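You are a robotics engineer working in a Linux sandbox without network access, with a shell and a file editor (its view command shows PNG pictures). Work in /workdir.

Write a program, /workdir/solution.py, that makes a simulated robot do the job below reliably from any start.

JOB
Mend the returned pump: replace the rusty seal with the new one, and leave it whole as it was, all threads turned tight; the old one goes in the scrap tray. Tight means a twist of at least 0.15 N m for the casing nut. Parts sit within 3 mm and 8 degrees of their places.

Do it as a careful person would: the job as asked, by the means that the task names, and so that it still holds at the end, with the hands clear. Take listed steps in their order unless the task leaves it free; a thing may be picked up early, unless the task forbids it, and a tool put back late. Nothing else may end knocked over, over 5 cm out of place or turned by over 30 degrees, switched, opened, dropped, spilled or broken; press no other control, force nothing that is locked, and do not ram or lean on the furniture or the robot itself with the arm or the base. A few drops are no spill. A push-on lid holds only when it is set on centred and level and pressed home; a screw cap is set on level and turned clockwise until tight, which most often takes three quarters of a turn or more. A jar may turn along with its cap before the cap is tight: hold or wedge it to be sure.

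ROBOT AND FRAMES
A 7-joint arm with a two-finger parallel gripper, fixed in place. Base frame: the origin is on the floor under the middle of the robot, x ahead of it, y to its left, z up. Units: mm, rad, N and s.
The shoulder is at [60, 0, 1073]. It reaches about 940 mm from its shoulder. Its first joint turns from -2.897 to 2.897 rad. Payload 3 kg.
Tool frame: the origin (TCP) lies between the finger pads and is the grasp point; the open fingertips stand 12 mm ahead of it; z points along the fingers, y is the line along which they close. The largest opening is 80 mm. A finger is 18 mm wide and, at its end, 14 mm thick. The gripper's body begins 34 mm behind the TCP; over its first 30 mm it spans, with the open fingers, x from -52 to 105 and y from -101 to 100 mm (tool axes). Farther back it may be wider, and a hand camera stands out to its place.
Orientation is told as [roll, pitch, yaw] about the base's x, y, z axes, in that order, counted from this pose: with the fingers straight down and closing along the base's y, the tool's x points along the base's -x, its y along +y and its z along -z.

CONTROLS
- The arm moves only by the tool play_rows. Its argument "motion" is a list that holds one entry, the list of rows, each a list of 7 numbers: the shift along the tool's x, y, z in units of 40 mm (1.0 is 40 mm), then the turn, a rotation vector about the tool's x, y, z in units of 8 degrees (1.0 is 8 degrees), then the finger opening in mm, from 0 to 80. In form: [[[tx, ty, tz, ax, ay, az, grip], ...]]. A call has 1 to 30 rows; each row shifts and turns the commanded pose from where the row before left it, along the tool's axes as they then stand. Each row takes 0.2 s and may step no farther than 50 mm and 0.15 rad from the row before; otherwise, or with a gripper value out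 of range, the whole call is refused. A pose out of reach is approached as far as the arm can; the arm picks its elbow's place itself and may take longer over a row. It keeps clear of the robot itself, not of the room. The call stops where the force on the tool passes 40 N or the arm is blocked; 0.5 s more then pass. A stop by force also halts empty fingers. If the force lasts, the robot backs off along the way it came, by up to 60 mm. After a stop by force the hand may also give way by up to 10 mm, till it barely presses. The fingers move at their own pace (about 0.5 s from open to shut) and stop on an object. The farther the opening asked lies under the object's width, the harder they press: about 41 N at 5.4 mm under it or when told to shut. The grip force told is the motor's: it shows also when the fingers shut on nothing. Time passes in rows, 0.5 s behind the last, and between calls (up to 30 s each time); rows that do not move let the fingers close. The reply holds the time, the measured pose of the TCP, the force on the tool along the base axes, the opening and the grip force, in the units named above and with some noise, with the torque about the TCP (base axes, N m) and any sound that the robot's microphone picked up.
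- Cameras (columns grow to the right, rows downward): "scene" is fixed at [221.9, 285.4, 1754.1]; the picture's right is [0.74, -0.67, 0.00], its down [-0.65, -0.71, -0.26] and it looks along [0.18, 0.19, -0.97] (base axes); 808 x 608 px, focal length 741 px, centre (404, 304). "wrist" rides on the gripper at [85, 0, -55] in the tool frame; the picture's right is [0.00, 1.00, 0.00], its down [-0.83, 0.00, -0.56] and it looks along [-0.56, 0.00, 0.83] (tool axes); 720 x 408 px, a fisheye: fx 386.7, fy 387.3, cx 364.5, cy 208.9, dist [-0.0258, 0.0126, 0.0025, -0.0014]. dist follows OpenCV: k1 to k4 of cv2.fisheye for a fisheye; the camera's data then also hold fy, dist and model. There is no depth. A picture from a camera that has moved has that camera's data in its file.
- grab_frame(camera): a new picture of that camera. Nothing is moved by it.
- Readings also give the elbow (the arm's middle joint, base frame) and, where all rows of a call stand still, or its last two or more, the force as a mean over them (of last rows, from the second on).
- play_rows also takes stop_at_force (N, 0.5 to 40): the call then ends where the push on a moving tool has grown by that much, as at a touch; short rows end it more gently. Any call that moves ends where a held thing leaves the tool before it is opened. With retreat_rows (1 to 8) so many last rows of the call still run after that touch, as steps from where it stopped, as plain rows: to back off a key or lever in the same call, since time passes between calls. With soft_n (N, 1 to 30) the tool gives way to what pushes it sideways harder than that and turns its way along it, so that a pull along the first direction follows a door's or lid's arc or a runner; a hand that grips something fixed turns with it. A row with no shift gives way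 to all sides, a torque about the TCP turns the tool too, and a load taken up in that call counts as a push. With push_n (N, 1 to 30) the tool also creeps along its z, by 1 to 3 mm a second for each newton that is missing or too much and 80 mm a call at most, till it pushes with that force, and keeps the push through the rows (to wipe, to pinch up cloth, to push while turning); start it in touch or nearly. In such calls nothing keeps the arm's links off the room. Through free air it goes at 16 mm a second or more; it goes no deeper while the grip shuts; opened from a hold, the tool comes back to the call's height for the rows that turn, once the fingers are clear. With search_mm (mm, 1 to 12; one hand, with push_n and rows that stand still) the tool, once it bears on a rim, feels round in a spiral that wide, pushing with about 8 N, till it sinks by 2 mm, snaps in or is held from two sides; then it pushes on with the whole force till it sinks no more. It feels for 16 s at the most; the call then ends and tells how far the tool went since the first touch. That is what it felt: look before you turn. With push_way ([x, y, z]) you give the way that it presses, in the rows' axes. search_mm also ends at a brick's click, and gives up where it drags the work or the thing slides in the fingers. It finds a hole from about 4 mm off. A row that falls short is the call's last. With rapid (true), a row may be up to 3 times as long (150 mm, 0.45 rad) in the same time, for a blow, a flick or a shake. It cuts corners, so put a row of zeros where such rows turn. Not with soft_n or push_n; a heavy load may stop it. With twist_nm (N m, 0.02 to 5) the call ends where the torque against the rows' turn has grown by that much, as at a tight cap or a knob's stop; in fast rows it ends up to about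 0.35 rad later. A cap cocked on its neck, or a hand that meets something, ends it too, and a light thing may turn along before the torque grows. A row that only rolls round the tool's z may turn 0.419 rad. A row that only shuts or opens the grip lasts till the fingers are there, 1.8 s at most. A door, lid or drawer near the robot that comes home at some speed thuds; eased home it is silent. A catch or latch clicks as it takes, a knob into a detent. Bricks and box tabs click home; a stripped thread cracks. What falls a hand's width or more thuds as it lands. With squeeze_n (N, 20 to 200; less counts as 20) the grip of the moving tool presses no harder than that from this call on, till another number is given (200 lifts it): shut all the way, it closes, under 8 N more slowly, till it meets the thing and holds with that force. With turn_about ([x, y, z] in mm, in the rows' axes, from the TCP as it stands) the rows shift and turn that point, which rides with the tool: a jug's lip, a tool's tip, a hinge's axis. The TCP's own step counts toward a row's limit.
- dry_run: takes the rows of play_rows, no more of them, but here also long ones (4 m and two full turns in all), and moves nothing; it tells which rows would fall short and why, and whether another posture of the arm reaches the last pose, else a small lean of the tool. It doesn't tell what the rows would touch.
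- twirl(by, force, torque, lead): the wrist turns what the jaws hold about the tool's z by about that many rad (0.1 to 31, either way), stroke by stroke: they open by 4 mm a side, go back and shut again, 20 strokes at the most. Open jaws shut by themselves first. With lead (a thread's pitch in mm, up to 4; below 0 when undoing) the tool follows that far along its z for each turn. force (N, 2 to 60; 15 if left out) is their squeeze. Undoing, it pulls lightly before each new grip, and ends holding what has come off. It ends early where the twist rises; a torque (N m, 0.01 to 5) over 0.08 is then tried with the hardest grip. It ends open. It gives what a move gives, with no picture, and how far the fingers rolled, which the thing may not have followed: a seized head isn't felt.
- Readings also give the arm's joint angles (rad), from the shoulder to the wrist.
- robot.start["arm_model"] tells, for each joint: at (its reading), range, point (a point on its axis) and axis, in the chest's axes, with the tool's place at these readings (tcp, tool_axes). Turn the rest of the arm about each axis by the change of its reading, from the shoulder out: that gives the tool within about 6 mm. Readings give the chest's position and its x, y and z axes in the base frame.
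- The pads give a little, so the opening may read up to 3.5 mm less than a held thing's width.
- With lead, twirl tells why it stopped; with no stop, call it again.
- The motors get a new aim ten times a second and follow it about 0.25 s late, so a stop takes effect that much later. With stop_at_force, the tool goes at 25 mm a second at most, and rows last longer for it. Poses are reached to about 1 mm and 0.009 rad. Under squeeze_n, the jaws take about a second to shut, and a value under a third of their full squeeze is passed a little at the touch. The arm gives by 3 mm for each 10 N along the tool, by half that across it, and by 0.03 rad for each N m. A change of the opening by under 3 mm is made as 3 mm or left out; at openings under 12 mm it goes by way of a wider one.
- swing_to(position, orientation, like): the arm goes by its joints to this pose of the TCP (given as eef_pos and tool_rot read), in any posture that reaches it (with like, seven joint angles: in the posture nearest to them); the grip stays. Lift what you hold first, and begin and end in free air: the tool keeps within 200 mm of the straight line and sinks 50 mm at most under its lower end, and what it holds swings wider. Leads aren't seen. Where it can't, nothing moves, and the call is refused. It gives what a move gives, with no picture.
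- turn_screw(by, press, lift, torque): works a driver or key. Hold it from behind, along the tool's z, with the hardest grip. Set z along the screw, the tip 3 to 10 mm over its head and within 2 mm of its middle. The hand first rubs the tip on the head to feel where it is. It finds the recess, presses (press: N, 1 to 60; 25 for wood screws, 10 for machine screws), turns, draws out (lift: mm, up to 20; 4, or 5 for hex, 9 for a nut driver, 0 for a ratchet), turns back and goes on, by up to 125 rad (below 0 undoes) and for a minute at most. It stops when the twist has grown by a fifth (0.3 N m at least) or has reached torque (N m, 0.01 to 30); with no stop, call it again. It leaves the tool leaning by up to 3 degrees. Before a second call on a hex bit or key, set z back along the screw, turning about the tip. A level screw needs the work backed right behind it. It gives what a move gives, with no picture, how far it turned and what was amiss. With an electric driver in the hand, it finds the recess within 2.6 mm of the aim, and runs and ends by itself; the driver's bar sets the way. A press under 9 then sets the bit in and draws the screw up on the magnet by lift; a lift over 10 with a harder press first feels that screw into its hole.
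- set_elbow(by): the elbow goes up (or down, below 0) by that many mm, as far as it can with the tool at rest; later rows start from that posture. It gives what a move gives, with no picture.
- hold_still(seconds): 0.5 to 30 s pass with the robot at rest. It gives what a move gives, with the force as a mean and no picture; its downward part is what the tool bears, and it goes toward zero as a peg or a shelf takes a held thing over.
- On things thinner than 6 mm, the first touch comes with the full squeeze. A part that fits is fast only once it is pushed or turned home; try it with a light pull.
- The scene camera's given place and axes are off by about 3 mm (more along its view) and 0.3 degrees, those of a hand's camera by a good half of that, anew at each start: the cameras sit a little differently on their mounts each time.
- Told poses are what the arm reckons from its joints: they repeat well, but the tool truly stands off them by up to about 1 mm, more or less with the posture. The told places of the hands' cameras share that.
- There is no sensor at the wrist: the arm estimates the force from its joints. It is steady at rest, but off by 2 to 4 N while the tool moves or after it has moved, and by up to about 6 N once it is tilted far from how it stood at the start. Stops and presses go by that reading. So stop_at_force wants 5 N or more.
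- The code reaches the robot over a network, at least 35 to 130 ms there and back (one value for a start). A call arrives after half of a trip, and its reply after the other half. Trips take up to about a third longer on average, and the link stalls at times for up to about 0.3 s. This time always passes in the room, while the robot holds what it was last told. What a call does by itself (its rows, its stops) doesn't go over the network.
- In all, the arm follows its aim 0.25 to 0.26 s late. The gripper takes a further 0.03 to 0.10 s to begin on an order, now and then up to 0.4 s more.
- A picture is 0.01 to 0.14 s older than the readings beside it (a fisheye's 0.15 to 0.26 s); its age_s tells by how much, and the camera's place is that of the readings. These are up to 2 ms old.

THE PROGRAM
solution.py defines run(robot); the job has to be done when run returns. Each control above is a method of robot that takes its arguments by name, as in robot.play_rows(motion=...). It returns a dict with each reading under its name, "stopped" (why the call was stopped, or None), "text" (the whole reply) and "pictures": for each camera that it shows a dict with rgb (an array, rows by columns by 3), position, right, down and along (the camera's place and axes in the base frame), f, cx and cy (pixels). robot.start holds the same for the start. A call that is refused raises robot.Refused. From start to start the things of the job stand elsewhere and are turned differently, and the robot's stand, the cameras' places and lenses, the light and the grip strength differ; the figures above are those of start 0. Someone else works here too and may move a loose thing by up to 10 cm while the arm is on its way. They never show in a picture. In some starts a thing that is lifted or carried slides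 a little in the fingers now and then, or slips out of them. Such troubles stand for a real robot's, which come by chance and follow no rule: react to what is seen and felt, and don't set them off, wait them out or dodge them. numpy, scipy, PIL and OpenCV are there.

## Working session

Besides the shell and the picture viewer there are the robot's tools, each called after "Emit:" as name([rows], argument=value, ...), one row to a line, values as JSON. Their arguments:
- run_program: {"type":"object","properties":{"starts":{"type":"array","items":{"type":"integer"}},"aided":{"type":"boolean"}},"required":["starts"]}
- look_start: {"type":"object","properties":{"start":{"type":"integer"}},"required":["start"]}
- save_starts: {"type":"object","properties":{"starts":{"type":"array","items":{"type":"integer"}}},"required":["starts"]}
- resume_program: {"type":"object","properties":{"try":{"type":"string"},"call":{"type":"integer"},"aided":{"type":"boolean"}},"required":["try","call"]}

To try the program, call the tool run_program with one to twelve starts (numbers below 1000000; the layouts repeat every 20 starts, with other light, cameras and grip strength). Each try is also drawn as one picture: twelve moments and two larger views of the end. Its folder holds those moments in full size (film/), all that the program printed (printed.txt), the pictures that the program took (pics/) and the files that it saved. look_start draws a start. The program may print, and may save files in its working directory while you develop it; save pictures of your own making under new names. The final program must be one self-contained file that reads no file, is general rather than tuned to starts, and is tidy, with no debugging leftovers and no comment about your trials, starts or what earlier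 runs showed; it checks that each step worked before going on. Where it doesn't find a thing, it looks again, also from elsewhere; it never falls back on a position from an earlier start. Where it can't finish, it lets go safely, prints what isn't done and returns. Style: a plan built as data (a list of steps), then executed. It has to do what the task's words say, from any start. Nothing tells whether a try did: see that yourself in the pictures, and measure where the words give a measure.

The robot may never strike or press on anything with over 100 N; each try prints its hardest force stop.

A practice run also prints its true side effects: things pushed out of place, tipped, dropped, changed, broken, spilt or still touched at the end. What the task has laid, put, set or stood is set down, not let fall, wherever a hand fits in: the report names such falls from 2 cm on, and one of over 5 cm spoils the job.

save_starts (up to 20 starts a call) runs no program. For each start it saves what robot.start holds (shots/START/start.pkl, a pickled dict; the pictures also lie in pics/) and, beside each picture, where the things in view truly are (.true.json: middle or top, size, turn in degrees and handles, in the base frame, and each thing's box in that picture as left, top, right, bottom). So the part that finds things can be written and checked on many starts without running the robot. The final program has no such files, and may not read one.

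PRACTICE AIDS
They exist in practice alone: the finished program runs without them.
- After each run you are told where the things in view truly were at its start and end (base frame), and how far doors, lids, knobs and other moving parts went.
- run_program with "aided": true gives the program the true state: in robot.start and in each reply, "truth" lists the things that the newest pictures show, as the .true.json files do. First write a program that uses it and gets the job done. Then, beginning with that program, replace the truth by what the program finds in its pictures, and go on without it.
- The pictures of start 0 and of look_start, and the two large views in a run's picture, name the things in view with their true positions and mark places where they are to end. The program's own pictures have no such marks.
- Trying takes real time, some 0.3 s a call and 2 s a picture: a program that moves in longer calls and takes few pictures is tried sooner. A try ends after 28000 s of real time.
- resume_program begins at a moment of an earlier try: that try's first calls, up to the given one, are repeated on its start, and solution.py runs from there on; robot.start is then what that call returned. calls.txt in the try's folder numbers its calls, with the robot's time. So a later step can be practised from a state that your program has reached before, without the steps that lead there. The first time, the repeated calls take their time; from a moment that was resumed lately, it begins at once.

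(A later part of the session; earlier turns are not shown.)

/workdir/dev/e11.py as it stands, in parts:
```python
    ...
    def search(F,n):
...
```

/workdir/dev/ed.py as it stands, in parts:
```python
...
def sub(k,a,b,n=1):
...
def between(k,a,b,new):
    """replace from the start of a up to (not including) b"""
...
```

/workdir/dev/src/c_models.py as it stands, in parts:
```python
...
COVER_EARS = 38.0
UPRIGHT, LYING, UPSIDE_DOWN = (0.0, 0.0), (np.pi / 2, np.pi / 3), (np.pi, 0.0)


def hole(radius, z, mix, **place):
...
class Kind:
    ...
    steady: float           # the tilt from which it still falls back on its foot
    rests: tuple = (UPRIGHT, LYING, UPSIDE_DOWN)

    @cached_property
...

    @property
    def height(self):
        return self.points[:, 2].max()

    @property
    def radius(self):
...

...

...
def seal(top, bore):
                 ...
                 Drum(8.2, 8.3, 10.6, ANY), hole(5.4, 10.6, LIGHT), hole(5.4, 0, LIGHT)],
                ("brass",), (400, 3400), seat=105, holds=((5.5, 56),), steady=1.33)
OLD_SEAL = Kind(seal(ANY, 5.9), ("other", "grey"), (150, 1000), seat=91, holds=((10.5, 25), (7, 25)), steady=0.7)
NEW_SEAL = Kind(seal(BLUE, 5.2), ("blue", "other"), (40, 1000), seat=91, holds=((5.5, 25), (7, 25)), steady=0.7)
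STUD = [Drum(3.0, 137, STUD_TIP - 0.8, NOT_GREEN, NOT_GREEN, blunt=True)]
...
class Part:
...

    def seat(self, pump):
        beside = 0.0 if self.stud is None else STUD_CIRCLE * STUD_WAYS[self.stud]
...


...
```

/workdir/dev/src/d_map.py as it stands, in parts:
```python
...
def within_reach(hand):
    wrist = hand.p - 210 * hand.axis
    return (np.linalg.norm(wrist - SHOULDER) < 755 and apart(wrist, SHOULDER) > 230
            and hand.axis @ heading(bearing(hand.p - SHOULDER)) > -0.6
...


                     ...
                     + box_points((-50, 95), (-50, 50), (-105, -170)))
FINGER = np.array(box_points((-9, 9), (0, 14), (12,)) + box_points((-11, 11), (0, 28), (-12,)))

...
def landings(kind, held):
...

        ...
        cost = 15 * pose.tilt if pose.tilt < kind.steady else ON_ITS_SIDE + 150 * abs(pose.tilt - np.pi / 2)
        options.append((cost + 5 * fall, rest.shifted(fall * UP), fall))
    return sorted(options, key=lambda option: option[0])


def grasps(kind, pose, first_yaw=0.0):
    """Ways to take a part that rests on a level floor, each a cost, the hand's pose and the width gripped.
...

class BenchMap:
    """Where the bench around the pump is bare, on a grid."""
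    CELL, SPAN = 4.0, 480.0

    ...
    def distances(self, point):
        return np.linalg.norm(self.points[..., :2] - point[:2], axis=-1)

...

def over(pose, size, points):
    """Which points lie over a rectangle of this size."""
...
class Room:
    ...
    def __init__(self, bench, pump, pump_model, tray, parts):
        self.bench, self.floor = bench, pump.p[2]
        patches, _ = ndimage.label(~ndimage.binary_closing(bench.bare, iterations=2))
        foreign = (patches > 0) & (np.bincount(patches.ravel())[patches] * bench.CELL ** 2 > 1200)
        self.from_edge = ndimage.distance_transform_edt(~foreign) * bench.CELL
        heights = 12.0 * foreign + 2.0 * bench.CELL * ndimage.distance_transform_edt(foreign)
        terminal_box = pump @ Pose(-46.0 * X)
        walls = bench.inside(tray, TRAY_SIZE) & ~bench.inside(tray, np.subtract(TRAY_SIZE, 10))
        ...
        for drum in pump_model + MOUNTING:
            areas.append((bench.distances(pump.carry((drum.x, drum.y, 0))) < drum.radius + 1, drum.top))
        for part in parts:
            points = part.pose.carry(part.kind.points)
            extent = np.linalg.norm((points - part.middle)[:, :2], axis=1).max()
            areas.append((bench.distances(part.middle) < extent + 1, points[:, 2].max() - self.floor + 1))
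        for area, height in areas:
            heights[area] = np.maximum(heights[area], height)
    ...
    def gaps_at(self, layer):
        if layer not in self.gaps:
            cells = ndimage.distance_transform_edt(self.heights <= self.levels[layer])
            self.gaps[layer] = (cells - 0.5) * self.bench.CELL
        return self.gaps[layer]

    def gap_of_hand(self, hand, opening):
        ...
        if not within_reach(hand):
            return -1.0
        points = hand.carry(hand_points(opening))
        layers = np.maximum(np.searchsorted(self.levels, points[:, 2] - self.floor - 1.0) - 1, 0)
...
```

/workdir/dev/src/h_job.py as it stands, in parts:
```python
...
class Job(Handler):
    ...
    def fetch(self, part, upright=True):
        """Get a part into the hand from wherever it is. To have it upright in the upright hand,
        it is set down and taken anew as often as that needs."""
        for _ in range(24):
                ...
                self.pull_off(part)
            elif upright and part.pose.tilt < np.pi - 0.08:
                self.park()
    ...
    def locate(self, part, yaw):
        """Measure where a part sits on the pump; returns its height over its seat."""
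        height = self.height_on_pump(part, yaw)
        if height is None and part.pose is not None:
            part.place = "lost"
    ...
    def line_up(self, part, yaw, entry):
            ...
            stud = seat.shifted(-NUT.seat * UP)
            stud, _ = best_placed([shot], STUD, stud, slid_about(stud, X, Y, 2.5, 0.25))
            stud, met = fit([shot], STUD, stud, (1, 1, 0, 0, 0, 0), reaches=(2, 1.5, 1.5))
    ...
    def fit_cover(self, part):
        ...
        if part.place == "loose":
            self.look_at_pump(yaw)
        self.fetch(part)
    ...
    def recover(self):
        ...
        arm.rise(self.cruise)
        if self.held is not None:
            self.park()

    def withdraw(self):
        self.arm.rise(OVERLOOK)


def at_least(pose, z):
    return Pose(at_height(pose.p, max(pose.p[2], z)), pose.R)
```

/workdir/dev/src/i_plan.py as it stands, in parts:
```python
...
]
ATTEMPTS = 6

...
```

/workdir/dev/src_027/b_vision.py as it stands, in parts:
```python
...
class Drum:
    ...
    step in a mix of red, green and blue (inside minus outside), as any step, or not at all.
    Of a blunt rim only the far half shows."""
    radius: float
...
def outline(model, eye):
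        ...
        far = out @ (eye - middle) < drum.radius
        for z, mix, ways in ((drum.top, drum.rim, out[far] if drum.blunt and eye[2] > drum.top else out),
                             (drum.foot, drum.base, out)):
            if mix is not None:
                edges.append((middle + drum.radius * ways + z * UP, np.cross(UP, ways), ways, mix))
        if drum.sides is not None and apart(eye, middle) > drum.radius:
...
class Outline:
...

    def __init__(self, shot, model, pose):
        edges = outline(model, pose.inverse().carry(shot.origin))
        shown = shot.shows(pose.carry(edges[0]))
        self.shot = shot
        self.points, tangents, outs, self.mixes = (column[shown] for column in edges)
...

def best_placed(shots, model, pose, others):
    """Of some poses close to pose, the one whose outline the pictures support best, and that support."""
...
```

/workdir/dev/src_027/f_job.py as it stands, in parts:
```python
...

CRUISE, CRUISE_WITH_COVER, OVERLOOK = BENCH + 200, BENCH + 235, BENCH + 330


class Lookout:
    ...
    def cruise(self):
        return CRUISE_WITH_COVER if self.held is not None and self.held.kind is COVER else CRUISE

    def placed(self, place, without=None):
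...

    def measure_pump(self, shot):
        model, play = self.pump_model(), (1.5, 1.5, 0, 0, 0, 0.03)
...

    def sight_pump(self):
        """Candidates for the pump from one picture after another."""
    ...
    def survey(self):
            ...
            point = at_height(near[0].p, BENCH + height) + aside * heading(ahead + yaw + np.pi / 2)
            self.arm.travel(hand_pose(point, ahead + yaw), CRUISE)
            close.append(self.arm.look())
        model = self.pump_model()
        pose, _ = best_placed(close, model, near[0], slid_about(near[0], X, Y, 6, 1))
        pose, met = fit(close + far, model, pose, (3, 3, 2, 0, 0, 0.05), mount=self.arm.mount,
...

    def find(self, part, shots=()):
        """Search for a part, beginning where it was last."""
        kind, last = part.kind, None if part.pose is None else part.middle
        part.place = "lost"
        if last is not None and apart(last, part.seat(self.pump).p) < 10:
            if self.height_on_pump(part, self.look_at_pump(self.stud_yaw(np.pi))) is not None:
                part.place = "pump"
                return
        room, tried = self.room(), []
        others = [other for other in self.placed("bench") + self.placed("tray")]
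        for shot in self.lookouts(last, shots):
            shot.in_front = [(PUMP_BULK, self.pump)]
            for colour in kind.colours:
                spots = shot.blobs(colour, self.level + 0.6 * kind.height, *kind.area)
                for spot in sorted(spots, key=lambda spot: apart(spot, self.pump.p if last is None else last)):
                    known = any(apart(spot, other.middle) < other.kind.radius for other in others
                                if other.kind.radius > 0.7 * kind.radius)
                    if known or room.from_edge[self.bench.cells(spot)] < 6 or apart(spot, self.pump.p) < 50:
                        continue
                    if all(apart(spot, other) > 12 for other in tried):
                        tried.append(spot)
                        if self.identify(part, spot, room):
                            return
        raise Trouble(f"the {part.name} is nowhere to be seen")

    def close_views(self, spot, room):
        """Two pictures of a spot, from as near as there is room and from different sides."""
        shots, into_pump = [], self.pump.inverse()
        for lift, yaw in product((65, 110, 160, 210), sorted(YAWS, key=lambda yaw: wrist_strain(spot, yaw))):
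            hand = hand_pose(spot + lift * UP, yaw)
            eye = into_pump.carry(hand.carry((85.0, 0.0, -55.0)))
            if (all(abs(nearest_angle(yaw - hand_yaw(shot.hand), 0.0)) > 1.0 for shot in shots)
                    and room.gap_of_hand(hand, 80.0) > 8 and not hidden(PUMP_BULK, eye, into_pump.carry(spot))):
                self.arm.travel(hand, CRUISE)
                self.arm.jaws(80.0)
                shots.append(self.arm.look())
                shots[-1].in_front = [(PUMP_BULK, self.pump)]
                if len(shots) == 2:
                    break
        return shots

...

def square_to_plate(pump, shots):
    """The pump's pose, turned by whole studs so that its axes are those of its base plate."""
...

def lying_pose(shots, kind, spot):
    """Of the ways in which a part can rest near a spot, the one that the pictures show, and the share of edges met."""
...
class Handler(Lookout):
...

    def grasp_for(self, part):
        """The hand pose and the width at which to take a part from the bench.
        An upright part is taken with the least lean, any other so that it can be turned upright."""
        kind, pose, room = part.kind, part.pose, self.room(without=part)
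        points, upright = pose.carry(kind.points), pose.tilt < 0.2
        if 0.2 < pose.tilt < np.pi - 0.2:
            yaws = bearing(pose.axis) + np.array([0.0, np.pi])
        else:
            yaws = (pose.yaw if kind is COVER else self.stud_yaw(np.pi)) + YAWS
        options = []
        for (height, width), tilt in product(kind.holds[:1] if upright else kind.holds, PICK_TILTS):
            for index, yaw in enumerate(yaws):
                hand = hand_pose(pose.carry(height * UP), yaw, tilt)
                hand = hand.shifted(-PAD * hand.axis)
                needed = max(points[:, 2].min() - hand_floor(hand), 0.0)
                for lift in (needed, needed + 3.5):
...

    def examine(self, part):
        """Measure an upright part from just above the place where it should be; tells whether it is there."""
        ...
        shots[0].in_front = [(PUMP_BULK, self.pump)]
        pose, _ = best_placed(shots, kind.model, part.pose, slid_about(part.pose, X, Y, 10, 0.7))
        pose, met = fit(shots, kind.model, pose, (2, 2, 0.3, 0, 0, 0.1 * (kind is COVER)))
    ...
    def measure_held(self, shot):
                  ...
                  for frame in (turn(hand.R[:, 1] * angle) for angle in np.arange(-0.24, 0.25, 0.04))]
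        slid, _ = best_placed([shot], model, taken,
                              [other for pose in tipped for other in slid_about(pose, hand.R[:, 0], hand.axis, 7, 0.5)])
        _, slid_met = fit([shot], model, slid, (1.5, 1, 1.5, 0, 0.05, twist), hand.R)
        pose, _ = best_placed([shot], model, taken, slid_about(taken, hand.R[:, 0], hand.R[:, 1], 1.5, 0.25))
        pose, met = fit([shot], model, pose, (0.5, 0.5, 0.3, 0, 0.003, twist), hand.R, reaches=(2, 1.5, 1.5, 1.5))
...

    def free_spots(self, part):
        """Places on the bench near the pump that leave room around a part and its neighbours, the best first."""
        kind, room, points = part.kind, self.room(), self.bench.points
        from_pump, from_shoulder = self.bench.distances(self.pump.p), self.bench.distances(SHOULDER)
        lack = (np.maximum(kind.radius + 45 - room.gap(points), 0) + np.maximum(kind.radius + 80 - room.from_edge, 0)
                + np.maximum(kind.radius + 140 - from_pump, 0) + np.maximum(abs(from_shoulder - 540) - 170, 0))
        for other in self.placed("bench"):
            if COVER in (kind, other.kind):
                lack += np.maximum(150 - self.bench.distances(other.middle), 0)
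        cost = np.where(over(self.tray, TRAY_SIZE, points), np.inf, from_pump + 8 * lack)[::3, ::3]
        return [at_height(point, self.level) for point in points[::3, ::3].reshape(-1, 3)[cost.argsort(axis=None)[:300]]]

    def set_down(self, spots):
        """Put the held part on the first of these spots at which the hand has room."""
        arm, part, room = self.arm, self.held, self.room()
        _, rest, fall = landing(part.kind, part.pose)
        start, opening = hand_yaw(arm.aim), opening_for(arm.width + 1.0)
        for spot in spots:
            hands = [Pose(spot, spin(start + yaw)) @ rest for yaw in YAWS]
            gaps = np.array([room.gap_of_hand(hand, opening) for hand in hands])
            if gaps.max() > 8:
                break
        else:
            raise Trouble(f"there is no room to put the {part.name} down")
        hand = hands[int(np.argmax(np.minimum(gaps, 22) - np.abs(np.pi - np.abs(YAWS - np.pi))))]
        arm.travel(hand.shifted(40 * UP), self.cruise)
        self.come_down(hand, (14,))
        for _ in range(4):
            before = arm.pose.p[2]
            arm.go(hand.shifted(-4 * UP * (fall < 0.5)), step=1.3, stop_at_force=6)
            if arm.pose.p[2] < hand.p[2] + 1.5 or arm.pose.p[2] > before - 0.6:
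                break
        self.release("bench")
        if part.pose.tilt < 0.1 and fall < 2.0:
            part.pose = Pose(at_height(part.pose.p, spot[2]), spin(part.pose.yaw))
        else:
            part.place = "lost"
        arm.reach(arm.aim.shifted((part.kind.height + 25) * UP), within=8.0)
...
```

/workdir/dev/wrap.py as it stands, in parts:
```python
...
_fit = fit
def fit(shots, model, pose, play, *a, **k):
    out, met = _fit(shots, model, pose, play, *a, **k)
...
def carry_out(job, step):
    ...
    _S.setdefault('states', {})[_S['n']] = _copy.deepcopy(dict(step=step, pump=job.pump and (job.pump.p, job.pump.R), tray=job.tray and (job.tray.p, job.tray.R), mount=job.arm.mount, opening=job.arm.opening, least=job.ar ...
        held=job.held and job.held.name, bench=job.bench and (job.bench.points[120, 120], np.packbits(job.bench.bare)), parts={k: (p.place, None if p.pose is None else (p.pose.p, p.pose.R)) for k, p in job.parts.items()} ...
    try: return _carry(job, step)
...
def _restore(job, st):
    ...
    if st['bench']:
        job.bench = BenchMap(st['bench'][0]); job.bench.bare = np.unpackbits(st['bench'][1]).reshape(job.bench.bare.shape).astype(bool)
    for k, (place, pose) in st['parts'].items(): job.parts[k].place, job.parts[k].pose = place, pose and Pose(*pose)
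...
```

View /workdir/dev/o.png

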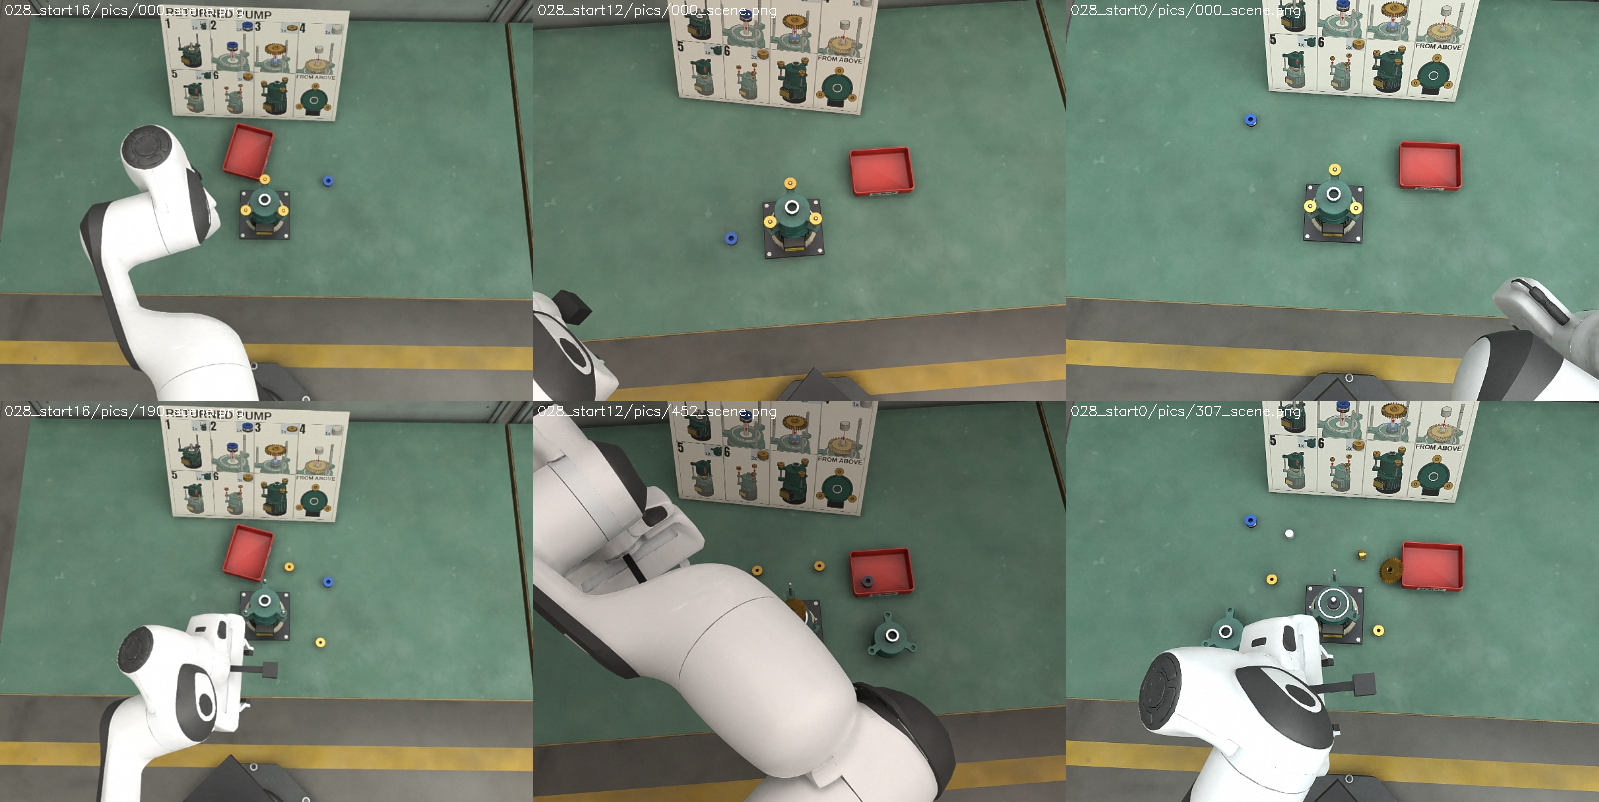

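```bash
cd /workdir/dev; cp -r src src_028; cat ed.py; cat > p1.py <<'E'
from ed import *
# ---- vision
sub('b','''    Of a blunt rim only the far half shows."""''','''    Of a blunt drum's nearer end only the far half of the rim shows."""''')
sub('b','''        for z, mix, ways in ((drum.top, drum.rim, out[far] if drum.blunt and eye[2] > drum.top else out),
                             (drum.foot, drum.base, out)):
            if mix is not None:
''','''        for z, mix, nearer in ((drum.top, drum.rim, eye[2] > drum.top), (drum.foot, drum.base, eye[2] < drum.foot)):
            if mix is not None:
                ways = out[far] if drum.blunt and nearer else out
''')
sub('b','''    def __init__(self, shot, model, pose):
        edges = outline(model, pose.inverse().carry(shot.origin))
        shown = shot.shows(pose.carry(edges[0]))
''','''    def __init__(self, shot, model, pose, every=1):
        edges = [column[::every] for column in outline(model, pose.inverse().carry(shot.origin))]
        shown = shot.shows(pose.carry(edges[0]))
''')
between('b','def best_placed','def fit(','''def best_placed(shots, model, pose, shifts=np.zeros((1, 3)), every=1):
    """The pose, moved by that shift at which the pictures support its outline best, and that support."""
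    support = np.zeros(len(shifts))
    for shot in shots:
        line = Outline(shot, model, pose, every)
        if len(line.points):
            steps = line.steps(shot.project(pose.carry(line.points)[:, None] + shifts))
            support += np.sum(steps / (steps + 12.0) - 0.3, axis=0)
    return pose.shifted(shifts[support.argmax()]), float(support.max())


def best_of(shots, model, poses, shifts):
    return max((best_placed(shots, model, pose, shifts) for pose in poses), key=lambda found: found[1])[0]


def disc(reach, step, first=X, second=Y):
    """Shifts on a grid that two unit vectors span."""
    offsets = np.arange(-reach, reach + step / 2, step)
    return np.array([a * first + b * second for a, b in product(offsets, offsets) if np.hypot(a, b) <= reach])


''')
# ---- models
sub('c','''UPRIGHT, LYING, UPSIDE_DOWN = (0.0, 0.0), (np.pi / 2, np.pi / 3), (np.pi, 0.0)
''','''UPRIGHT, LYING, UPSIDE_DOWN = (0.0, 0.0), (np.pi / 2, np.pi / 3), (np.pi, 0.0)
ANY_WAY_UP = np.pi
''')
sub('c','''    rests: tuple = (UPRIGHT, LYING, UPSIDE_DOWN)
''','''    rests: tuple = (UPRIGHT, LYING, UPSIDE_DOWN)    # the tilts and rolls at which it comes to rest
''')
sub('c','''seat=105, holds=((5.5, 56),), steady=1.33)
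OLD_SEAL = Kind(seal(ANY, 5.9), ("other", "grey"), (150, 1000), seat=91, holds=((10.5, 25), (7, 25)), steady=0.7)
''','''seat=105, holds=((5.5, 56),), steady=1.33,
                rests=tuple(product(np.linspace(0, np.pi, 11), (0.0,))))
OLD_SEAL = Kind(seal(ANY, 5.9), ("other", "grey"), (150, 1000), seat=91, holds=((10.5, 25), (7, 25)),
                steady=ANY_WAY_UP, rests=(UPRIGHT, LYING))
''')
sub('c','''    def seat(self, pump):''','''    @property
    def top(self):
        return self.pose.carry(self.kind.points)[:, 2].max()

    def seat(self, pump):''')
# ---- map
sub('d','< 755 and','< 772 and')
sub('d','''FINGER = np.array(box_points((-9, 9), (0, 14), (12,)) + box_points((-11, 11), (0, 28), (-12,)))''',
'''FINGER = np.array(box_points((-9, 9), (0, 14), (12, 5, -2)) + box_points((-11, 11), (0, 28), (-12, -23)))''')
sub('d','''        options.append((cost + 5 * fall, rest.shifted(fall * UP), fall))''','''        if fall < 18:
            options.append((cost + 5 * fall + abs(tilt), rest.shifted(fall * UP), fall))''')
between('d','def grasps','class BenchMap','''def hand_at(point, yaw, tilt, width, points):
    """The hand with its pads at a point of a part, or as little above it as the floor allows, and that lift.
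    The hand is None if it does not fit around the part."""
    hand = hand_pose(point, yaw, tilt)
    hand = hand.shifted(-PAD * hand.axis)
    lift = max(points[:, 2].min() - hand_floor(hand), 0.0)
    hand = hand.shifted(lift * UP)
    return hand if lift < 9 and width < 70 and not fouls(hand, opening_for(width), points) else None, lift


def grasps(kind, pose, first_yaw=0.0):
    """Ways to take a part squarely, each a cost, the hand's pose and the width gripped.
    An upright part is best taken with the least lean, any other so that it can be turned upright."""
    points, upright, flat = pose.carry(kind.points), pose.tilt < LEANING, np.sin(pose.tilt) < LEANING
    yaws = first_yaw + YAWS if flat else bearing(pose.axis) + np.array([0.0, np.pi])
    options = []
    for (height, width), tilt, higher in product(kind.holds[:1] if upright else kind.holds, PICK_TILTS, (0.0, 3.5)):
        for index, yaw in enumerate(yaws):
            hand, lift = hand_at(pose.carry(height * UP) + higher * UP, yaw, tilt, width, points)
            if hand is not None:
                if upright or kind.steady == ANY_WAY_UP:
                    cost = 150 * abs(tilt) + (12 * (index % 8 > 0) if kind is COVER else 0.05 * index)
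                elif index == 0 or not flat or kind is COVER:
                    cost = min((option[0] for option in landings(kind, hand.inverse() @ pose)), default=np.inf)
                options.append((cost + 2 * (lift + higher), hand, width))
    return sorted(options, key=lambda option: option[0])


def cramped_grasps(kind, pose):
    """Ways to take a part across its whole width, from any side and off its middle, to get it into the open."""
    points, options = pose.carry(kind.points), []
    for yaw, tilt, aside in product(YAWS, PICK_TILTS, (0.0, -5.0, 5.0)):
        along, across = heading(bearing(pose.axis) + yaw), heading(bearing(pose.axis) + yaw + np.pi / 2)
        middle, reaches = pose.carry(kind.height / 2 * UP), points @ across
        point = middle + aside * along + ((reaches.min() + reaches.max()) / 2 - middle @ across) * across
        hand, lift = hand_at(point, bearing(along), tilt, np.ptp(reaches), points)
        if hand is not None:
            askew = abs(np.sin(2 * yaw) * np.sin(pose.tilt))
            options.append((10 * askew + 4 * abs(tilt) + 0.5 * abs(aside) + 0.5 * lift, hand, np.ptp(reaches)))
    return options


''')
sub('d','CELL, SPAN = 4.0, 480.0','CELL, SPAN = 2.5, 480.0')
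sub('d','''def over(pose, size, points):''','''def depths(mask):
    """For each cell of a mask, how far in mm the nearest cell outside it is."""
    return cv2.distanceTransform(mask.astype(np.uint8), cv2.DIST_L2, cv2.DIST_MASK_PRECISE) * BenchMap.CELL


def over(pose, size, points):''')
sub('d','iterations=2','iterations=3')
sub('d','''        self.from_edge = ndimage.distance_transform_edt(~foreign) * bench.CELL
        heights = 12.0 * foreign + 2.0 * bench.CELL * ndimage.distance_transform_edt(foreign)
''','''        self.from_edge = depths(~foreign)
        heights = 12.0 * foreign + 2.0 * depths(foreign)
''')
sub('d','''< drum.radius + 1, drum.top))''','''< drum.radius + 0.5, drum.top))''')
sub('d','''            points = part.pose.carry(part.kind.points)
            extent = np.linalg.norm((points - part.middle)[:, :2], axis=1).max()
            areas.append((bench.distances(part.middle) < extent + 1, points[:, 2].max() - self.floor + 1))
''','''            extent = max(apart(point, part.middle) for point in part.pose.carry(part.kind.points))
            areas.append((bench.distances(part.middle) < extent + 0.5, part.top - self.floor + 1))
''')
sub('d','''        if layer not in self.gaps:
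            cells = ndimage.distance_transform_edt(self.heights <= self.levels[layer])
            self.gaps[layer] = (cells - 0.5) * self.bench.CELL
''','''        """For each cell, how far it is from anything higher than a level; inside that, less than zero."""
        if layer not in self.gaps:
            free, half = self.heights <= self.levels[layer], self.bench.CELL / 2
            self.gaps[layer] = np.where(free, depths(free) - half, half - depths(~free))
''')
sub('d','            return -1.0\n','            return -np.inf\n')
sub('d','''        return np.linalg.norm(self.points[..., :2] - point[:2], axis=-1)''','''        return np.hypot(self.points[..., 0] - point[0], self.points[..., 1] - point[1])''')
E
python3 p1.py; grep -n "slid_about\|best_placed" src/*.py | cut -c1-60
```

```text
import glob
def sub(k,a,b,n=1):
    f=glob.glob(f'/workdir/dev/src/{k}_*.py')[0] if len(k)==1 else k
    s=open(f).read(); assert a in s,(f,a); assert n!=1 or s.count(a)==1,('multiple',f,a); open(f,'w').write(s.replace(a,b))
def between(k,a,b,new):
    """replace from the start of a up to (not including) b"""
    f=glob.glob(f'/workdir/dev/src/{k}_*.py')[0] if len(k)==1 else k
    s=open(f).read(); i=s.index(a); j=len(s) if b is None else s.index(b,i+1); open(f,'w').write(s[:i]+new+s[j:])
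src/b_vision.py:227:def best_placed(shots, model, pose, shif
src/b_vision.py:239:    return max((best_placed(shots, model
src/f_look.py:60:            pose, _ = best_placed([shot], m
src/f_look.py:61:                                  [other fo
src/f_look.py:78:        pose, _ = best_placed([shot], model
src/f_look.py:107:        pose, _ = best_placed(close, model
src/f_look.py:222:            guesses.append(best_placed(sof
src/f_look.py:227:            found.append((best_placed(shot
src/g_handle.py:26:        pose, _ = best_placed(shots, kind
src/g_handle.py:39:        slid, _ = best_placed([shot], mod
src/g_handle.py:40:                              [other for 
src/g_handle.py:42:        pose, _ = best_placed([shot], mod
src/h_job.py:107:            stud, _ = best_placed([shot], S
```

```bash
cd /workdir/dev; cat > p2.py <<'E'
from ed import *
sub('f','''CRUISE, CRUISE_WITH_COVER, OVERLOOK = BENCH + 200, BENCH + 235, BENCH + 330
''','''OVERLOOK = BENCH + 330
''')
sub('f','''        return CRUISE_WITH_COVER if self.held is not None and self.held.kind is COVER else CRUISE
''','''        """The height at which the hand and what it holds pass over everything. A lost part may lie on the pump."""
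        tops = [part.top for part in self.placed("loose")]
        tops += [BENCH + STUD_TIP + 1.5 * part.kind.radius for part in self.placed("lost")]
        return max([BENCH + STUD_TIP + 4, *tops]) + (80 if self.held is not None and self.held.kind is COVER else 45)
''')
between('f','    def measure_pump','    def sight_pump','''    def fitted_pump(self, shot, reach=0.0, step=1.0):
        turned = [Pose(self.pump.p, spin(yaw) @ self.pump.R) for yaw in np.linspace(-0.3, 0.3, 31)]
        pose = best_of([shot], self.pump_model(), turned, disc(reach, step)) if reach else self.pump
        return fit([shot], self.pump_model(), pose, (1.5, 1.5, 0, 0, 0, 0.03), reaches=(6, 4, 3, 2, 1.5, 1.5))

    def measure_pump(self, shot):
        """Correct the pump's pose. If it is far off, find the pump again and have the step start over."""
        for reach in (0.0, 4.0):
            pose, met = self.fitted_pump(shot, reach)
            if met > 0.25:
                self.pump = pose
                return
        pose, met = self.fitted_pump(self.overlook(self.pump.p, bearing(self.pump.p - SHOULDER)), 110.0, 2.5)
        self.pump = pose if met > SEEN else self.pump
        raise Trouble("the pump is not as it was")

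    def view_pump(self, yaw):
        self.arm.travel(hand_pose(at_height(self.pump.p, self.cruise), yaw), self.cruise)
        return self.arm.look()

    def height_on_pump(self, part, shot):
        """How far over its seat a part sits on its shaft or stud, or None if it is not there."""
        seat, model = part.seat(self.pump), part.kind.model
        shot.in_front = [(self.pump_model(without=part), self.pump)]
        pose, _ = best_placed([shot], model, seat, np.arange(-1, 36, 0.3)[:, None] * UP)
        pose, met = fit([shot], model, pose, (0.3, 0.3, 1.0, 0, 0, 0))
        return pose.p[2] - seat.p[2] if met > SEEN else None

''')
sub('f','''            self.arm.travel(hand_pose(point, ahead + yaw), CRUISE)''','''            self.arm.travel(hand_pose(point, ahead + yaw), BENCH + 200)''')
sub('f','best_placed(close, model, near[0], slid_about(near[0], X, Y, 6, 1))','best_placed(close, model, near[0], disc(6, 1))')
between('f','    def find(self','def square_to_plate','''    def find(self, part, shots=()):
        """Search for a part on its seat, where it was last, all over the bench, and on and around the pump."""
        last, part.place = None if part.pose is None else part.middle, "lost"
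        if last is not None and apart(last, self.pump.p) < 90:
            if self.height_on_pump(part, self.view_pump(self.stud_yaw(np.pi))) is not None:
                part.place = "pump"
                return
        room, tried = self.room(), []
        for spot in self.suspects(part, last, shots):
            if room.from_edge[self.bench.cells(spot)] > 3 and all(apart(spot, other) > 10 for other in tried):
                tried.append(spot)
                if self.identify(part, spot, room):
                    return
        raise Trouble(f"the {part.name} is nowhere to be seen")

    def suspects(self, part, last, shots):
        """Spots at which a part may lie, the likelier ones first."""
        kind = part.kind
        if last is not None and last[2] < self.level + kind.height + 20:
            yield last
        for count, shot in enumerate(self.lookouts(last, shots)):
            shot.in_front = [(PUMP_BULK, self.pump)]
            for colour in kind.colours:
                spots = shot.blobs(colour, self.level + 0.6 * kind.height, *kind.area)
                for spot in sorted(spots, key=lambda spot: apart(spot, self.pump.p if last is None else last)):
                    if apart(spot, self.pump.p) > 50 and not self.taken(spot):
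                        yield spot
            if count == 1 and last is not None and apart(last, self.pump.p) < 90:
                yield self.pump.p
        yield self.pump.p
        yield from (self.pump.carry(72 * heading(angle)) for angle in YAWS[::2])

    def taken(self, point):
        """Whether a point lies in a wall of the tray or in a part that is known."""
        in_wall = over(self.tray, np.add(TRAY_SIZE, 6), point) and not over(self.tray, np.subtract(TRAY_SIZE, 8), point)
        middles = [(part.middle, part.kind) for part in self.placed("loose")]
        middles += [(part.seat(self.pump).carry(NUT.height / 2 * UP), NUT) for part in self.placed("pump")
                    if part.kind is NUT]
        return (in_wall and point[2] < self.level + 0.7 * TRAY_RIM
                or any(np.linalg.norm(point - middle) < min(kind.radius, 20) for middle, kind in middles))

    def close_views(self, spot, room):
        """Two pictures of a spot, from as near as there is room and from different sides."""
        arm, shots, into_pump, inward = self.arm, [], self.pump.inverse(), heading(bearing(SHOULDER - spot))
        yaws = sorted(YAWS, key=lambda yaw: wrist_strain(spot, yaw))
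        for lift, pull_in, yaw in product((65, 110, 160, 210), (0, 40, 80, 120), yaws):
            hand = hand_pose(spot + lift * UP + pull_in * inward, yaw)
            ray = hand.inverse().carry(spot) - EYE
            screened = hidden(PUMP_BULK, into_pump.carry(hand.carry(EYE)), into_pump.carry(spot))
            if (ray @ SIGHT > 0.9 * np.linalg.norm(ray) and (not screened or apart(spot, self.pump.p) < 40)
                    and all(abs(nearest_angle(yaw - hand_yaw(shot.hand), 0.0)) > 1.0 for shot in shots)
                    and room.gap_of_hand(hand, 80.0) > 8):
                arm.travel(at_least(hand, self.cruise), self.cruise)
                arm.jaws(80.0)
                if not arm.go(hand, stop_at_force=10):
                    arm.rise(arm.pose.p[2] + 20)
                shots.append(arm.look())
                shots[-1].in_front = [(self.pump_model(), self.pump)]
                if len(shots) == 2:
                    break
        return shots

    def identify(self, part, spot, room):
        """Look whether a part lies near a spot, and which way up."""
        kind, floor = part.kind, self.floor_at(spot)
        shots = self.close_views(floor + kind.height * UP, room)
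        pose, met = lying_pose(shots, kind, floor, perched=apart(spot, self.pump.p) < 40)
        if met < SEEN or self.taken(pose.carry(kind.height / 2 * UP)):
            return False
        part.place, part.pose = "loose", pose
        return True


''')
between('f','def lying_pose',None,'''def lying_pose(shots, kind, spot, perched):
    """Of the ways in which a part can rest near a spot, the one that the pictures show, and the share of edges met.
    A perched part may rest on anything, and so at any height."""
    step = float(np.clip(kind.radius / 8, 1.2, 3.5))
    shifts = disc(40.0 if perched or kind is COVER else 16.0, step)
    if perched:
        shifts = np.concatenate([shifts + lift * UP for lift in np.arange(-0.5, 0.8, 0.1) * kind.radius])
    soft, found = [shot.softened(1.1 * step) for shot in shots], []
    for tilt, roll in kind.rests:
        yaws = YAWS if np.sin(tilt) > 0.01 else YAWS[:8] if kind is COVER else YAWS[:1]
        poses = [kind.resting(spin(yaw) @ turn(tilt * Y) @ spin(roll), spot) for yaw in yaws]
        guesses = [best_placed(soft, kind.model, pose, shifts, every=int(step)) for pose in poses]
        play = (3, 3, 3, 0.15, 0.15, 0.15) if perched or (tilt and kind.radius > 20) else (3, 3, 1, 0.05, 0.05, 0.15)
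        for pose, _ in sorted(guesses, key=lambda guess: -guess[1])[:3]:
            pose, met = fit(shots, kind.model, pose, play, reaches=(7, 5, 4, 3, 2, 1.5, 1.5, 1.5))
            found.append((best_placed(shots, kind.model, pose)[1], pose, met))
    _, pose, met = max(found, key=lambda entry: entry[0])
    return Pose(pose.p, spin(pose.yaw)) if pose.tilt < 0.06 else pose, met
''')
sub('h','''def at_least(pose, z):
    return Pose(at_height(pose.p, max(pose.p[2], z)), pose.R)
''','')
s=open('src/h_job.py').read().rstrip('\n')+'\n'; open('src/h_job.py','w').write(s)
s=open('src/a_head.py').read().rstrip('\n')+'''


def at_least(pose, z):
    return Pose(at_height(pose.p, max(pose.p[2], z)), pose.R)

'''; open('src/a_head.py','w').write(s)
# ---- handling
between('g','    def grasp_for','    def examine','''    def grasp_for(self, part):
        """The hand pose and the width at which to take a loose part."""
        room, kind = self.room(without=part), part.kind
        first_yaw = part.pose.yaw if kind is COVER else self.stud_yaw(np.pi)
        for options, least, enough in ((grasps, 3.0, 18.0), (cramped_grasps, -1.0, 7.0)):
            rated = []
            for cost, hand, width in options(kind, part.pose, first_yaw):
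                gap = room.gap_of_hand(hand, opening_for(width))
                if gap > least:
                    rated.append((cost - 18 * min(gap / enough, 1.0), hand, width))
            if rated:
                return min(rated, key=lambda option: option[0])[1:]
        raise Trouble(f"there is no room for the hand at the {part.name}")

''')
sub('g','''part.pose, slid_about(part.pose, X, Y, 10, 0.7))''','''part.pose, disc(10, 0.7))''')
sub('g','''        slid, _ = best_placed([shot], model, taken,
                              [other for pose in tipped for other in slid_about(pose, hand.R[:, 0], hand.axis, 7, 0.5)])
''','''        slid = best_of([shot], model, tipped, disc(7, 0.5, hand.R[:, 0], hand.axis))
''')
sub('g','slid_about(taken, hand.R[:, 0], hand.R[:, 1], 1.5, 0.25))','disc(1.5, 0.25, hand.R[:, 0], hand.R[:, 1]))')
between('g','    def free_spots','    def set_down','''    def free_spots(self, part):
        """Places on the bench near the hand that leave room around a part and its neighbours, the best first."""
        kind, room, bench = part.kind, self.room(), self.bench
        from_pump, from_shoulder = bench.distances(self.pump.p), bench.distances(SHOULDER)
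        lack = (np.maximum(kind.radius + 45 - room.gaps_at(0), 0) + np.maximum(kind.radius + 80 - room.from_edge, 0)
                + np.maximum(kind.radius + 140 - from_pump, 0) + np.maximum(abs(from_shoulder - 540) - 170, 0))
        for other in self.placed("loose"):
            if COVER in (kind, other.kind):
                lack += np.maximum(150 - bench.distances(other.middle), 0)
        cost = bench.distances(self.arm.aim.p) + 0.3 * from_pump + 8 * lack
        cost[bench.inside(self.tray, TRAY_SIZE)] = np.inf
        spots = bench.points[::5, ::5].reshape(-1, 3)[cost[::5, ::5].argsort(axis=None)[:300]]
        return [at_height(spot, self.level) for spot in spots]

    def landing_at(self, spots):
        """The hand's pose for putting the held part on the first spot that has room, and the fall that is left.
        A part that comes to lie on its side is laid so that the next grasp can set it upright."""
        part, room, opening = self.held, self.room(), opening_for(self.arm.width + 1.0)

        def roomy(hand, width):
            return all(room.gap_of_hand(hand @ Pose(np.zeros(3), spin(roll)), opening_for(width)) > 12
                       for roll in (-0.3, 0.3))

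        for _, rest, fall in landings(part.kind, part.pose):
            lying = rest @ part.pose
            next_grasps = grasps(part.kind, lying) if lying.tilt > part.kind.steady else []
            next_grasps = [(hand, width) for cost, hand, width in next_grasps if cost < next_grasps[0][0] + 20]
            for spot in spots:
                frames = [Pose(spot, spin(hand_yaw(self.arm.aim) + yaw)) for yaw in YAWS]
                gaps = np.array([room.gap_of_hand(frame @ rest, opening) for frame in frames])
                for k in np.argsort(np.minimum(YAWS, 2 * np.pi - YAWS) - np.minimum(gaps, 22)):
                    if gaps[k] > 8 and (not next_grasps or any(roomy(frames[k] @ hand, width)
                                                               for hand, width in next_grasps)):
                        return frames[k] @ rest, fall
        raise Trouble(f"there is no room to put the {part.name} down")

''')
sub('d','def cramped_grasps(kind, pose):','def cramped_grasps(kind, pose, first_yaw):')
sub('d','''        along, across = heading(bearing(pose.axis) + yaw), heading(bearing(pose.axis) + yaw + np.pi / 2)
''','''        along = heading(yaw + (first_yaw if np.sin(pose.tilt) < LEANING else bearing(pose.axis)))
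        across = np.cross(UP, along)
''')
# ---- job
sub('h','''            elif upright and part.pose.tilt < np.pi - 0.08:''','''            elif upright and (part.pose.tilt < np.pi - 0.08 or apart(part.pose.p, np.zeros(3)) > 3.0):''')
sub('h','''To have it upright in the upright hand,
        it is''','''To have it upright and centred in the upright hand,
        it is''')
sub('h','''        height = self.height_on_pump(part, yaw)
''','''        shot = self.view_pump(yaw)
        self.measure_pump(shot)
        height = self.height_on_pump(part, shot)
''')
sub('h','self.look_at_pump(yaw)','self.measure_pump(self.view_pump(yaw))')
sub('h','slid_about(stud, X, Y, 2.5, 0.25)','disc(2.5, 0.25)')
sub('h','''        if self.held is not None:
            self.park()
''','''        if self.held is not None:
            part = self.held
            self.park()
            part.place = "lost"
''')
sub('i','ATTEMPTS = 6','ATTEMPTS = 8')
sub('wrap.py','job.bench.points[120, 120]','job.bench.points[192, 192]')
sub('wrap.py','''job.bench.bare = np.unpackbits(st['bench'][1]).reshape(job.bench.bare.shape).astype(bool)''','''b = np.unpackbits(st['bench'][1]); k = int(len(b) ** 0.5); job.bench.bare = cv2.resize(b.reshape(k, k), job.bench.bare.shape, interpolation=cv2.INTER_NEAREST).astype(bool)''')
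E
python3 p2.py; python3 build.py; python3 - <<'E'
import re,glob,collections
D=collections.defaultdict(list)
for f in glob.glob('/workdir/runs/028*/log.txt'):
    L=open(f).read().split('\n')
    for i,l in enumerate(L):
        if l.startswith(' <height_on_pump'):
            D[(l.split()[1], '=' in l.split()[0])].append(float(re.search(r'met([\d.]+)',L[i-1]).group(1)))
for k,v in D.items(): print(k,sorted(v))
E
grep -c "examine=0" ../runs/02[4-8]*/log.txt | grep -v ":0"; grep -h "examine=0" ../runs/02[4-8]*/log.txt | cut -c1-100
```

```text
1648 lines
('nut', True) [0.41, 0.5, 0.61, 0.61, 0.62, 0.64, 0.66, 0.66, 0.67, 0.67, 0.68, 0.68, 0.68, 0.7, 0.71, 0.72, 0.72, 0.73, 0.75, 0.76, 0.77, 0.77, 0.78, 0.78, 0.78, 0.79, 0.82, 0.82, 0.83]
('cover', True) [0.46, 0.47, 0.47, 0.5, 0.5, 0.5, 0.51]
('clip', True) [0.83, 0.85, 0.86, 0.88, 0.88, 0.91]
('impeller', True) [0.52, 0.54, 0.64, 0.66, 0.66, 0.66, 0.67, 0.67]
('rusty', True) [0.43, 0.54, 0.55, 0.6, 0.69, 0.72]
('new', True) [0.71, 0.74]
('impeller', False) [0.16, 0.16, 0.17, 0.18, 0.2]
('nut', False) [0.02, 0.03, 0.03, 0.05]
('cover', False) [0.12, 0.13, 0.13, 0.13, 0.14]
../runs/027_start11/log.txt:1
../runs/027_start7/log.txt:1
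../runs/028_start13/log.txt:1
 <examine=0.00 new seal bench [404.78,229.04,740.46] tilt0.3 | new seal:[442,285,747]/y-154/t0 retur
 <examine=0.00 impeller bench [190.25,587.2,740.93] tilt0.0 | vaned impeller:[152,652,745]/y-89/t0 r
 <examine=0.00 cover loose [319.4,553.64,740.59] tilt0.0 | casing cover:[291,645,772]/y131/t0 return
```

```bash
cd /workdir/dev; cat > t18.py <<'E'
"""offline: lying_pose on all identify events"""
from t13 import *
import re,time
NM={"nut": "casing nut", "cover": "casing cover", "clip": "impeller clip", "impeller": "vaned impeller"}
def events(pat):
    for f in sorted(glob.glob(f'/workdir/runs/{pat}/log.txt')):
        L=open(f).read().split('\n'); seen=set()
        for i,l in enumerate(L):
            if l.startswith(' <identify') and 'FIT lying_pose' in L[i-1]:
                name=re.match(r' <identify\S* (nut \d|rusty seal|new seal|\w+)',l).group(1)
                pics=eval(re.search(r'pics(\[.*?\])',L[i-1]).group(1)); p=np.array(eval(re.search(r' p(\[.*?\])',L[i-1]).group(1)))
                yield f.split('/')[-2],name,pics,p,'=1' in l.split()[0]
if __name__=='__main__':
  only=sys.argv[2].split(',') if len(sys.argv)>2 else None
  done=set(); rng=np.random.default_rng(0)
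  for run,name,pics,p,ok in events(sys.argv[1]):
    if only and not any(o in name for o in only) or not pics: continue
    shots,meta=run_shots(S,run,set(pics)); shots=[shots[n] for n in pics]
    T=[t for s in shots for t in (s.truth or []) if t['name']==NM.get(name.split()[0],name)]
    j=job_at(shots[0]); kind=j.parts[name].kind; j.parts[name].place='lost'
    st=[v for v in meta['states'].values() if v['tray']]; j.tray=S.Pose(*st[-1]['tray'])
    perched=S.apart(p,j.pump.p)<48
    t=min(T,key=lambda t:S.apart(t['centre'],p)) if T else None
    there=t is not None and S.apart(t['centre'],j.pump.p if perched else p)<(45 if perched else 30) and (t['centre'][2]>820)==perched
    key=(run,name,tuple(np.round(np.array(t['centre'])/4)) if there else (perched,ok))
    if key in done: continue
    done.add(key)
    spot=j.pump.p if perched else np.array(t['centre'])+rng.normal(size=3)*4 if there else p
    for s in shots: s.in_front=[(j.pump_model(),j.pump)]
    t0=time.time(); pose,met=S.lying_pose(shots,kind,j.floor_at(spot),perched); mid=pose.carry(kind.height/2*S.UP)
    print(run[:3],run[9:],name,pics[0],'PERCH'*perched,f"met{met:.2f} tilt{np.degrees(pose.tilt):.0f}",'taken'*bool(j.taken(mid)),f"| true t{t.get('tilt')} err{np.round(mid-t['centre']).astype(int)}" if there else '| ABSENT',f'{time.time()-t0:.0f}s',flush=True)
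E
(timeout 570 python3 t18.py '028_start[0]' > a.txt; timeout 300 python3 t18.py '028_start1[02]' >> a.txt) & timeout 570 python3 t18.py '028_start1[3-9]' | grep -v "^028 .* new seal [0-9][0-9] "; wait; cat a.txt
```

```text
028 13 cover 167  met0.05 tilt137  | ABSENT 4s
028 13 cover 180  met0.48 tilt138  | true t138 err[-1 11  4] 4s
028 13 rusty seal 251  met0.68 tilt0  | true t0 err[1 0 1] 0s
028 13 cover 414  met0.32 tilt177  | true t180 err[ 0 12 -1] 4s
028 13 cover 443  met0.52 tilt90  | true t90 err[ 9 -3  6] 4s
028 13 cover 471  met0.48 tilt90  | true t90 err[5 9 6] 4s
028 13 cover 521  met0.48 tilt0  | true t0 err[9 7 0] 4s
028 13 nut 3 670  met0.59 tilt0  | true t0 err[1 1 0] 1s
028 13 nut 3 724  met0.49 tilt91  | true t90 err[0 0 0] 1s
028 13 nut 3 756  met0.61 tilt179  | true t180 err[0 1 0] 1s
028 13 nut 3 786  met0.40 tilt89  | true t90 err[0 0 1] 1s
028 13 nut 3 816  met0.72 tilt0  | true t0 err[1 0 0] 1s
028 14 clip 168  met0.35 tilt90  | ABSENT 0s
028 14 rusty seal 216  met0.32 tilt81 taken | ABSENT 0s
028 14 rusty seal 226  met0.35 tilt6  | true t0 err[ 2  2 -1] 0s
028 16 nut 1 70  met0.68 tilt0  | true t0 err[ 0 -1  0] 1s
028 0 new seal 31  met0.82 tilt0  | true t0 err[ 1  0 -1] 1s
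028 0 nut 1 72  met0.46 tilt89  | true t90 err[ 1  0 -1] 1s
028 0 nut 3 142  met0.70 tilt0  | true t0 err[ 1 -1 -1] 1s
028 0 clip 190  met0.85 tilt0  | true t0 err[ 1 -1 -2] 0s
028 0 impeller 217  met0.11 tilt125  | ABSENT 2s
028 0 impeller 240  met0.39 tilt32  | true t33 err[ 0 -1 -2] 2s
028 0 impeller 310 PERCH met0.21 tilt18  | ABSENT 28s
028 10 new seal 32  met0.80 tilt0  | true t0 err[-1  0 -1] 1s
028 10 nut 3 133  met0.71 tilt180  | ABSENT 1s
028 12 new seal 32  met0.82 tilt0  | true t0 err[0 0 0] 1s
028 12 clip 174  met0.25 tilt92  | ABSENT 0s
028 12 clip 189  met0.41 tilt90  | ABSENT 0s
028 12 impeller 218  met0.65 tilt0  | true t0 err[0 0 0] 2s
028 12 rusty seal 248  met0.72 tilt0  | true t0 err[ 0 -1  0] 0s
028 12 new seal 276  met0.81 tilt0  | true t0 err[ 1 -1  0] 0s
028 12 impeller 363  met0.11 tilt149  | ABSENT 2s
028 12 impeller 396 PERCH met0.38 tilt19  | true t20 err[0 0 0] 27s
028 12 impeller 596 PERCH met0.28 tilt70  | true t65 err[ 0 -3  2] 27s
028 12 impeller 717 PERCH met0.27 tilt110  | true t66 err[ 3 -4  2] 27s
028 12 impeller 917 PERCH met0.28 tilt109  | true t62 err[ 0 -3 -1] 27s
028 12 impeller 1039 PERCH met0.29 tilt71  | true t67 err[ 2 -3  3] 28sTraceback (most recent call last):
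  File "/workdir/dev/t18.py", line 30, in <module>
    t0=time.time(); pose,met=S.lying_pose(shots,kind,j.floor_at(spot),perched); mid=pose.carry(kind.height/2*S.UP)
                             ~~~~~~~~~~~~^^^^^^^^^^^^^^^^^^^^^^^^^^^^^^^^^^^^^
  File "sol", line 1104, in lying_pose
  File "sol", line 339, in best_placed
  File "sol", line 316, in steps
  File "sol", line 159, in colours
cv2.error: OpenCV(4.12.0) /io/opencv/modules/imgproc/src/imgwarp.cpp:1713: error: (-215:Assertion failed) dst.cols < SHRT_MAX && dst.rows < SHRT_MAX && src.cols < SHRT_MAX && src.rows < SHRT_MAX in function 'remap'
```

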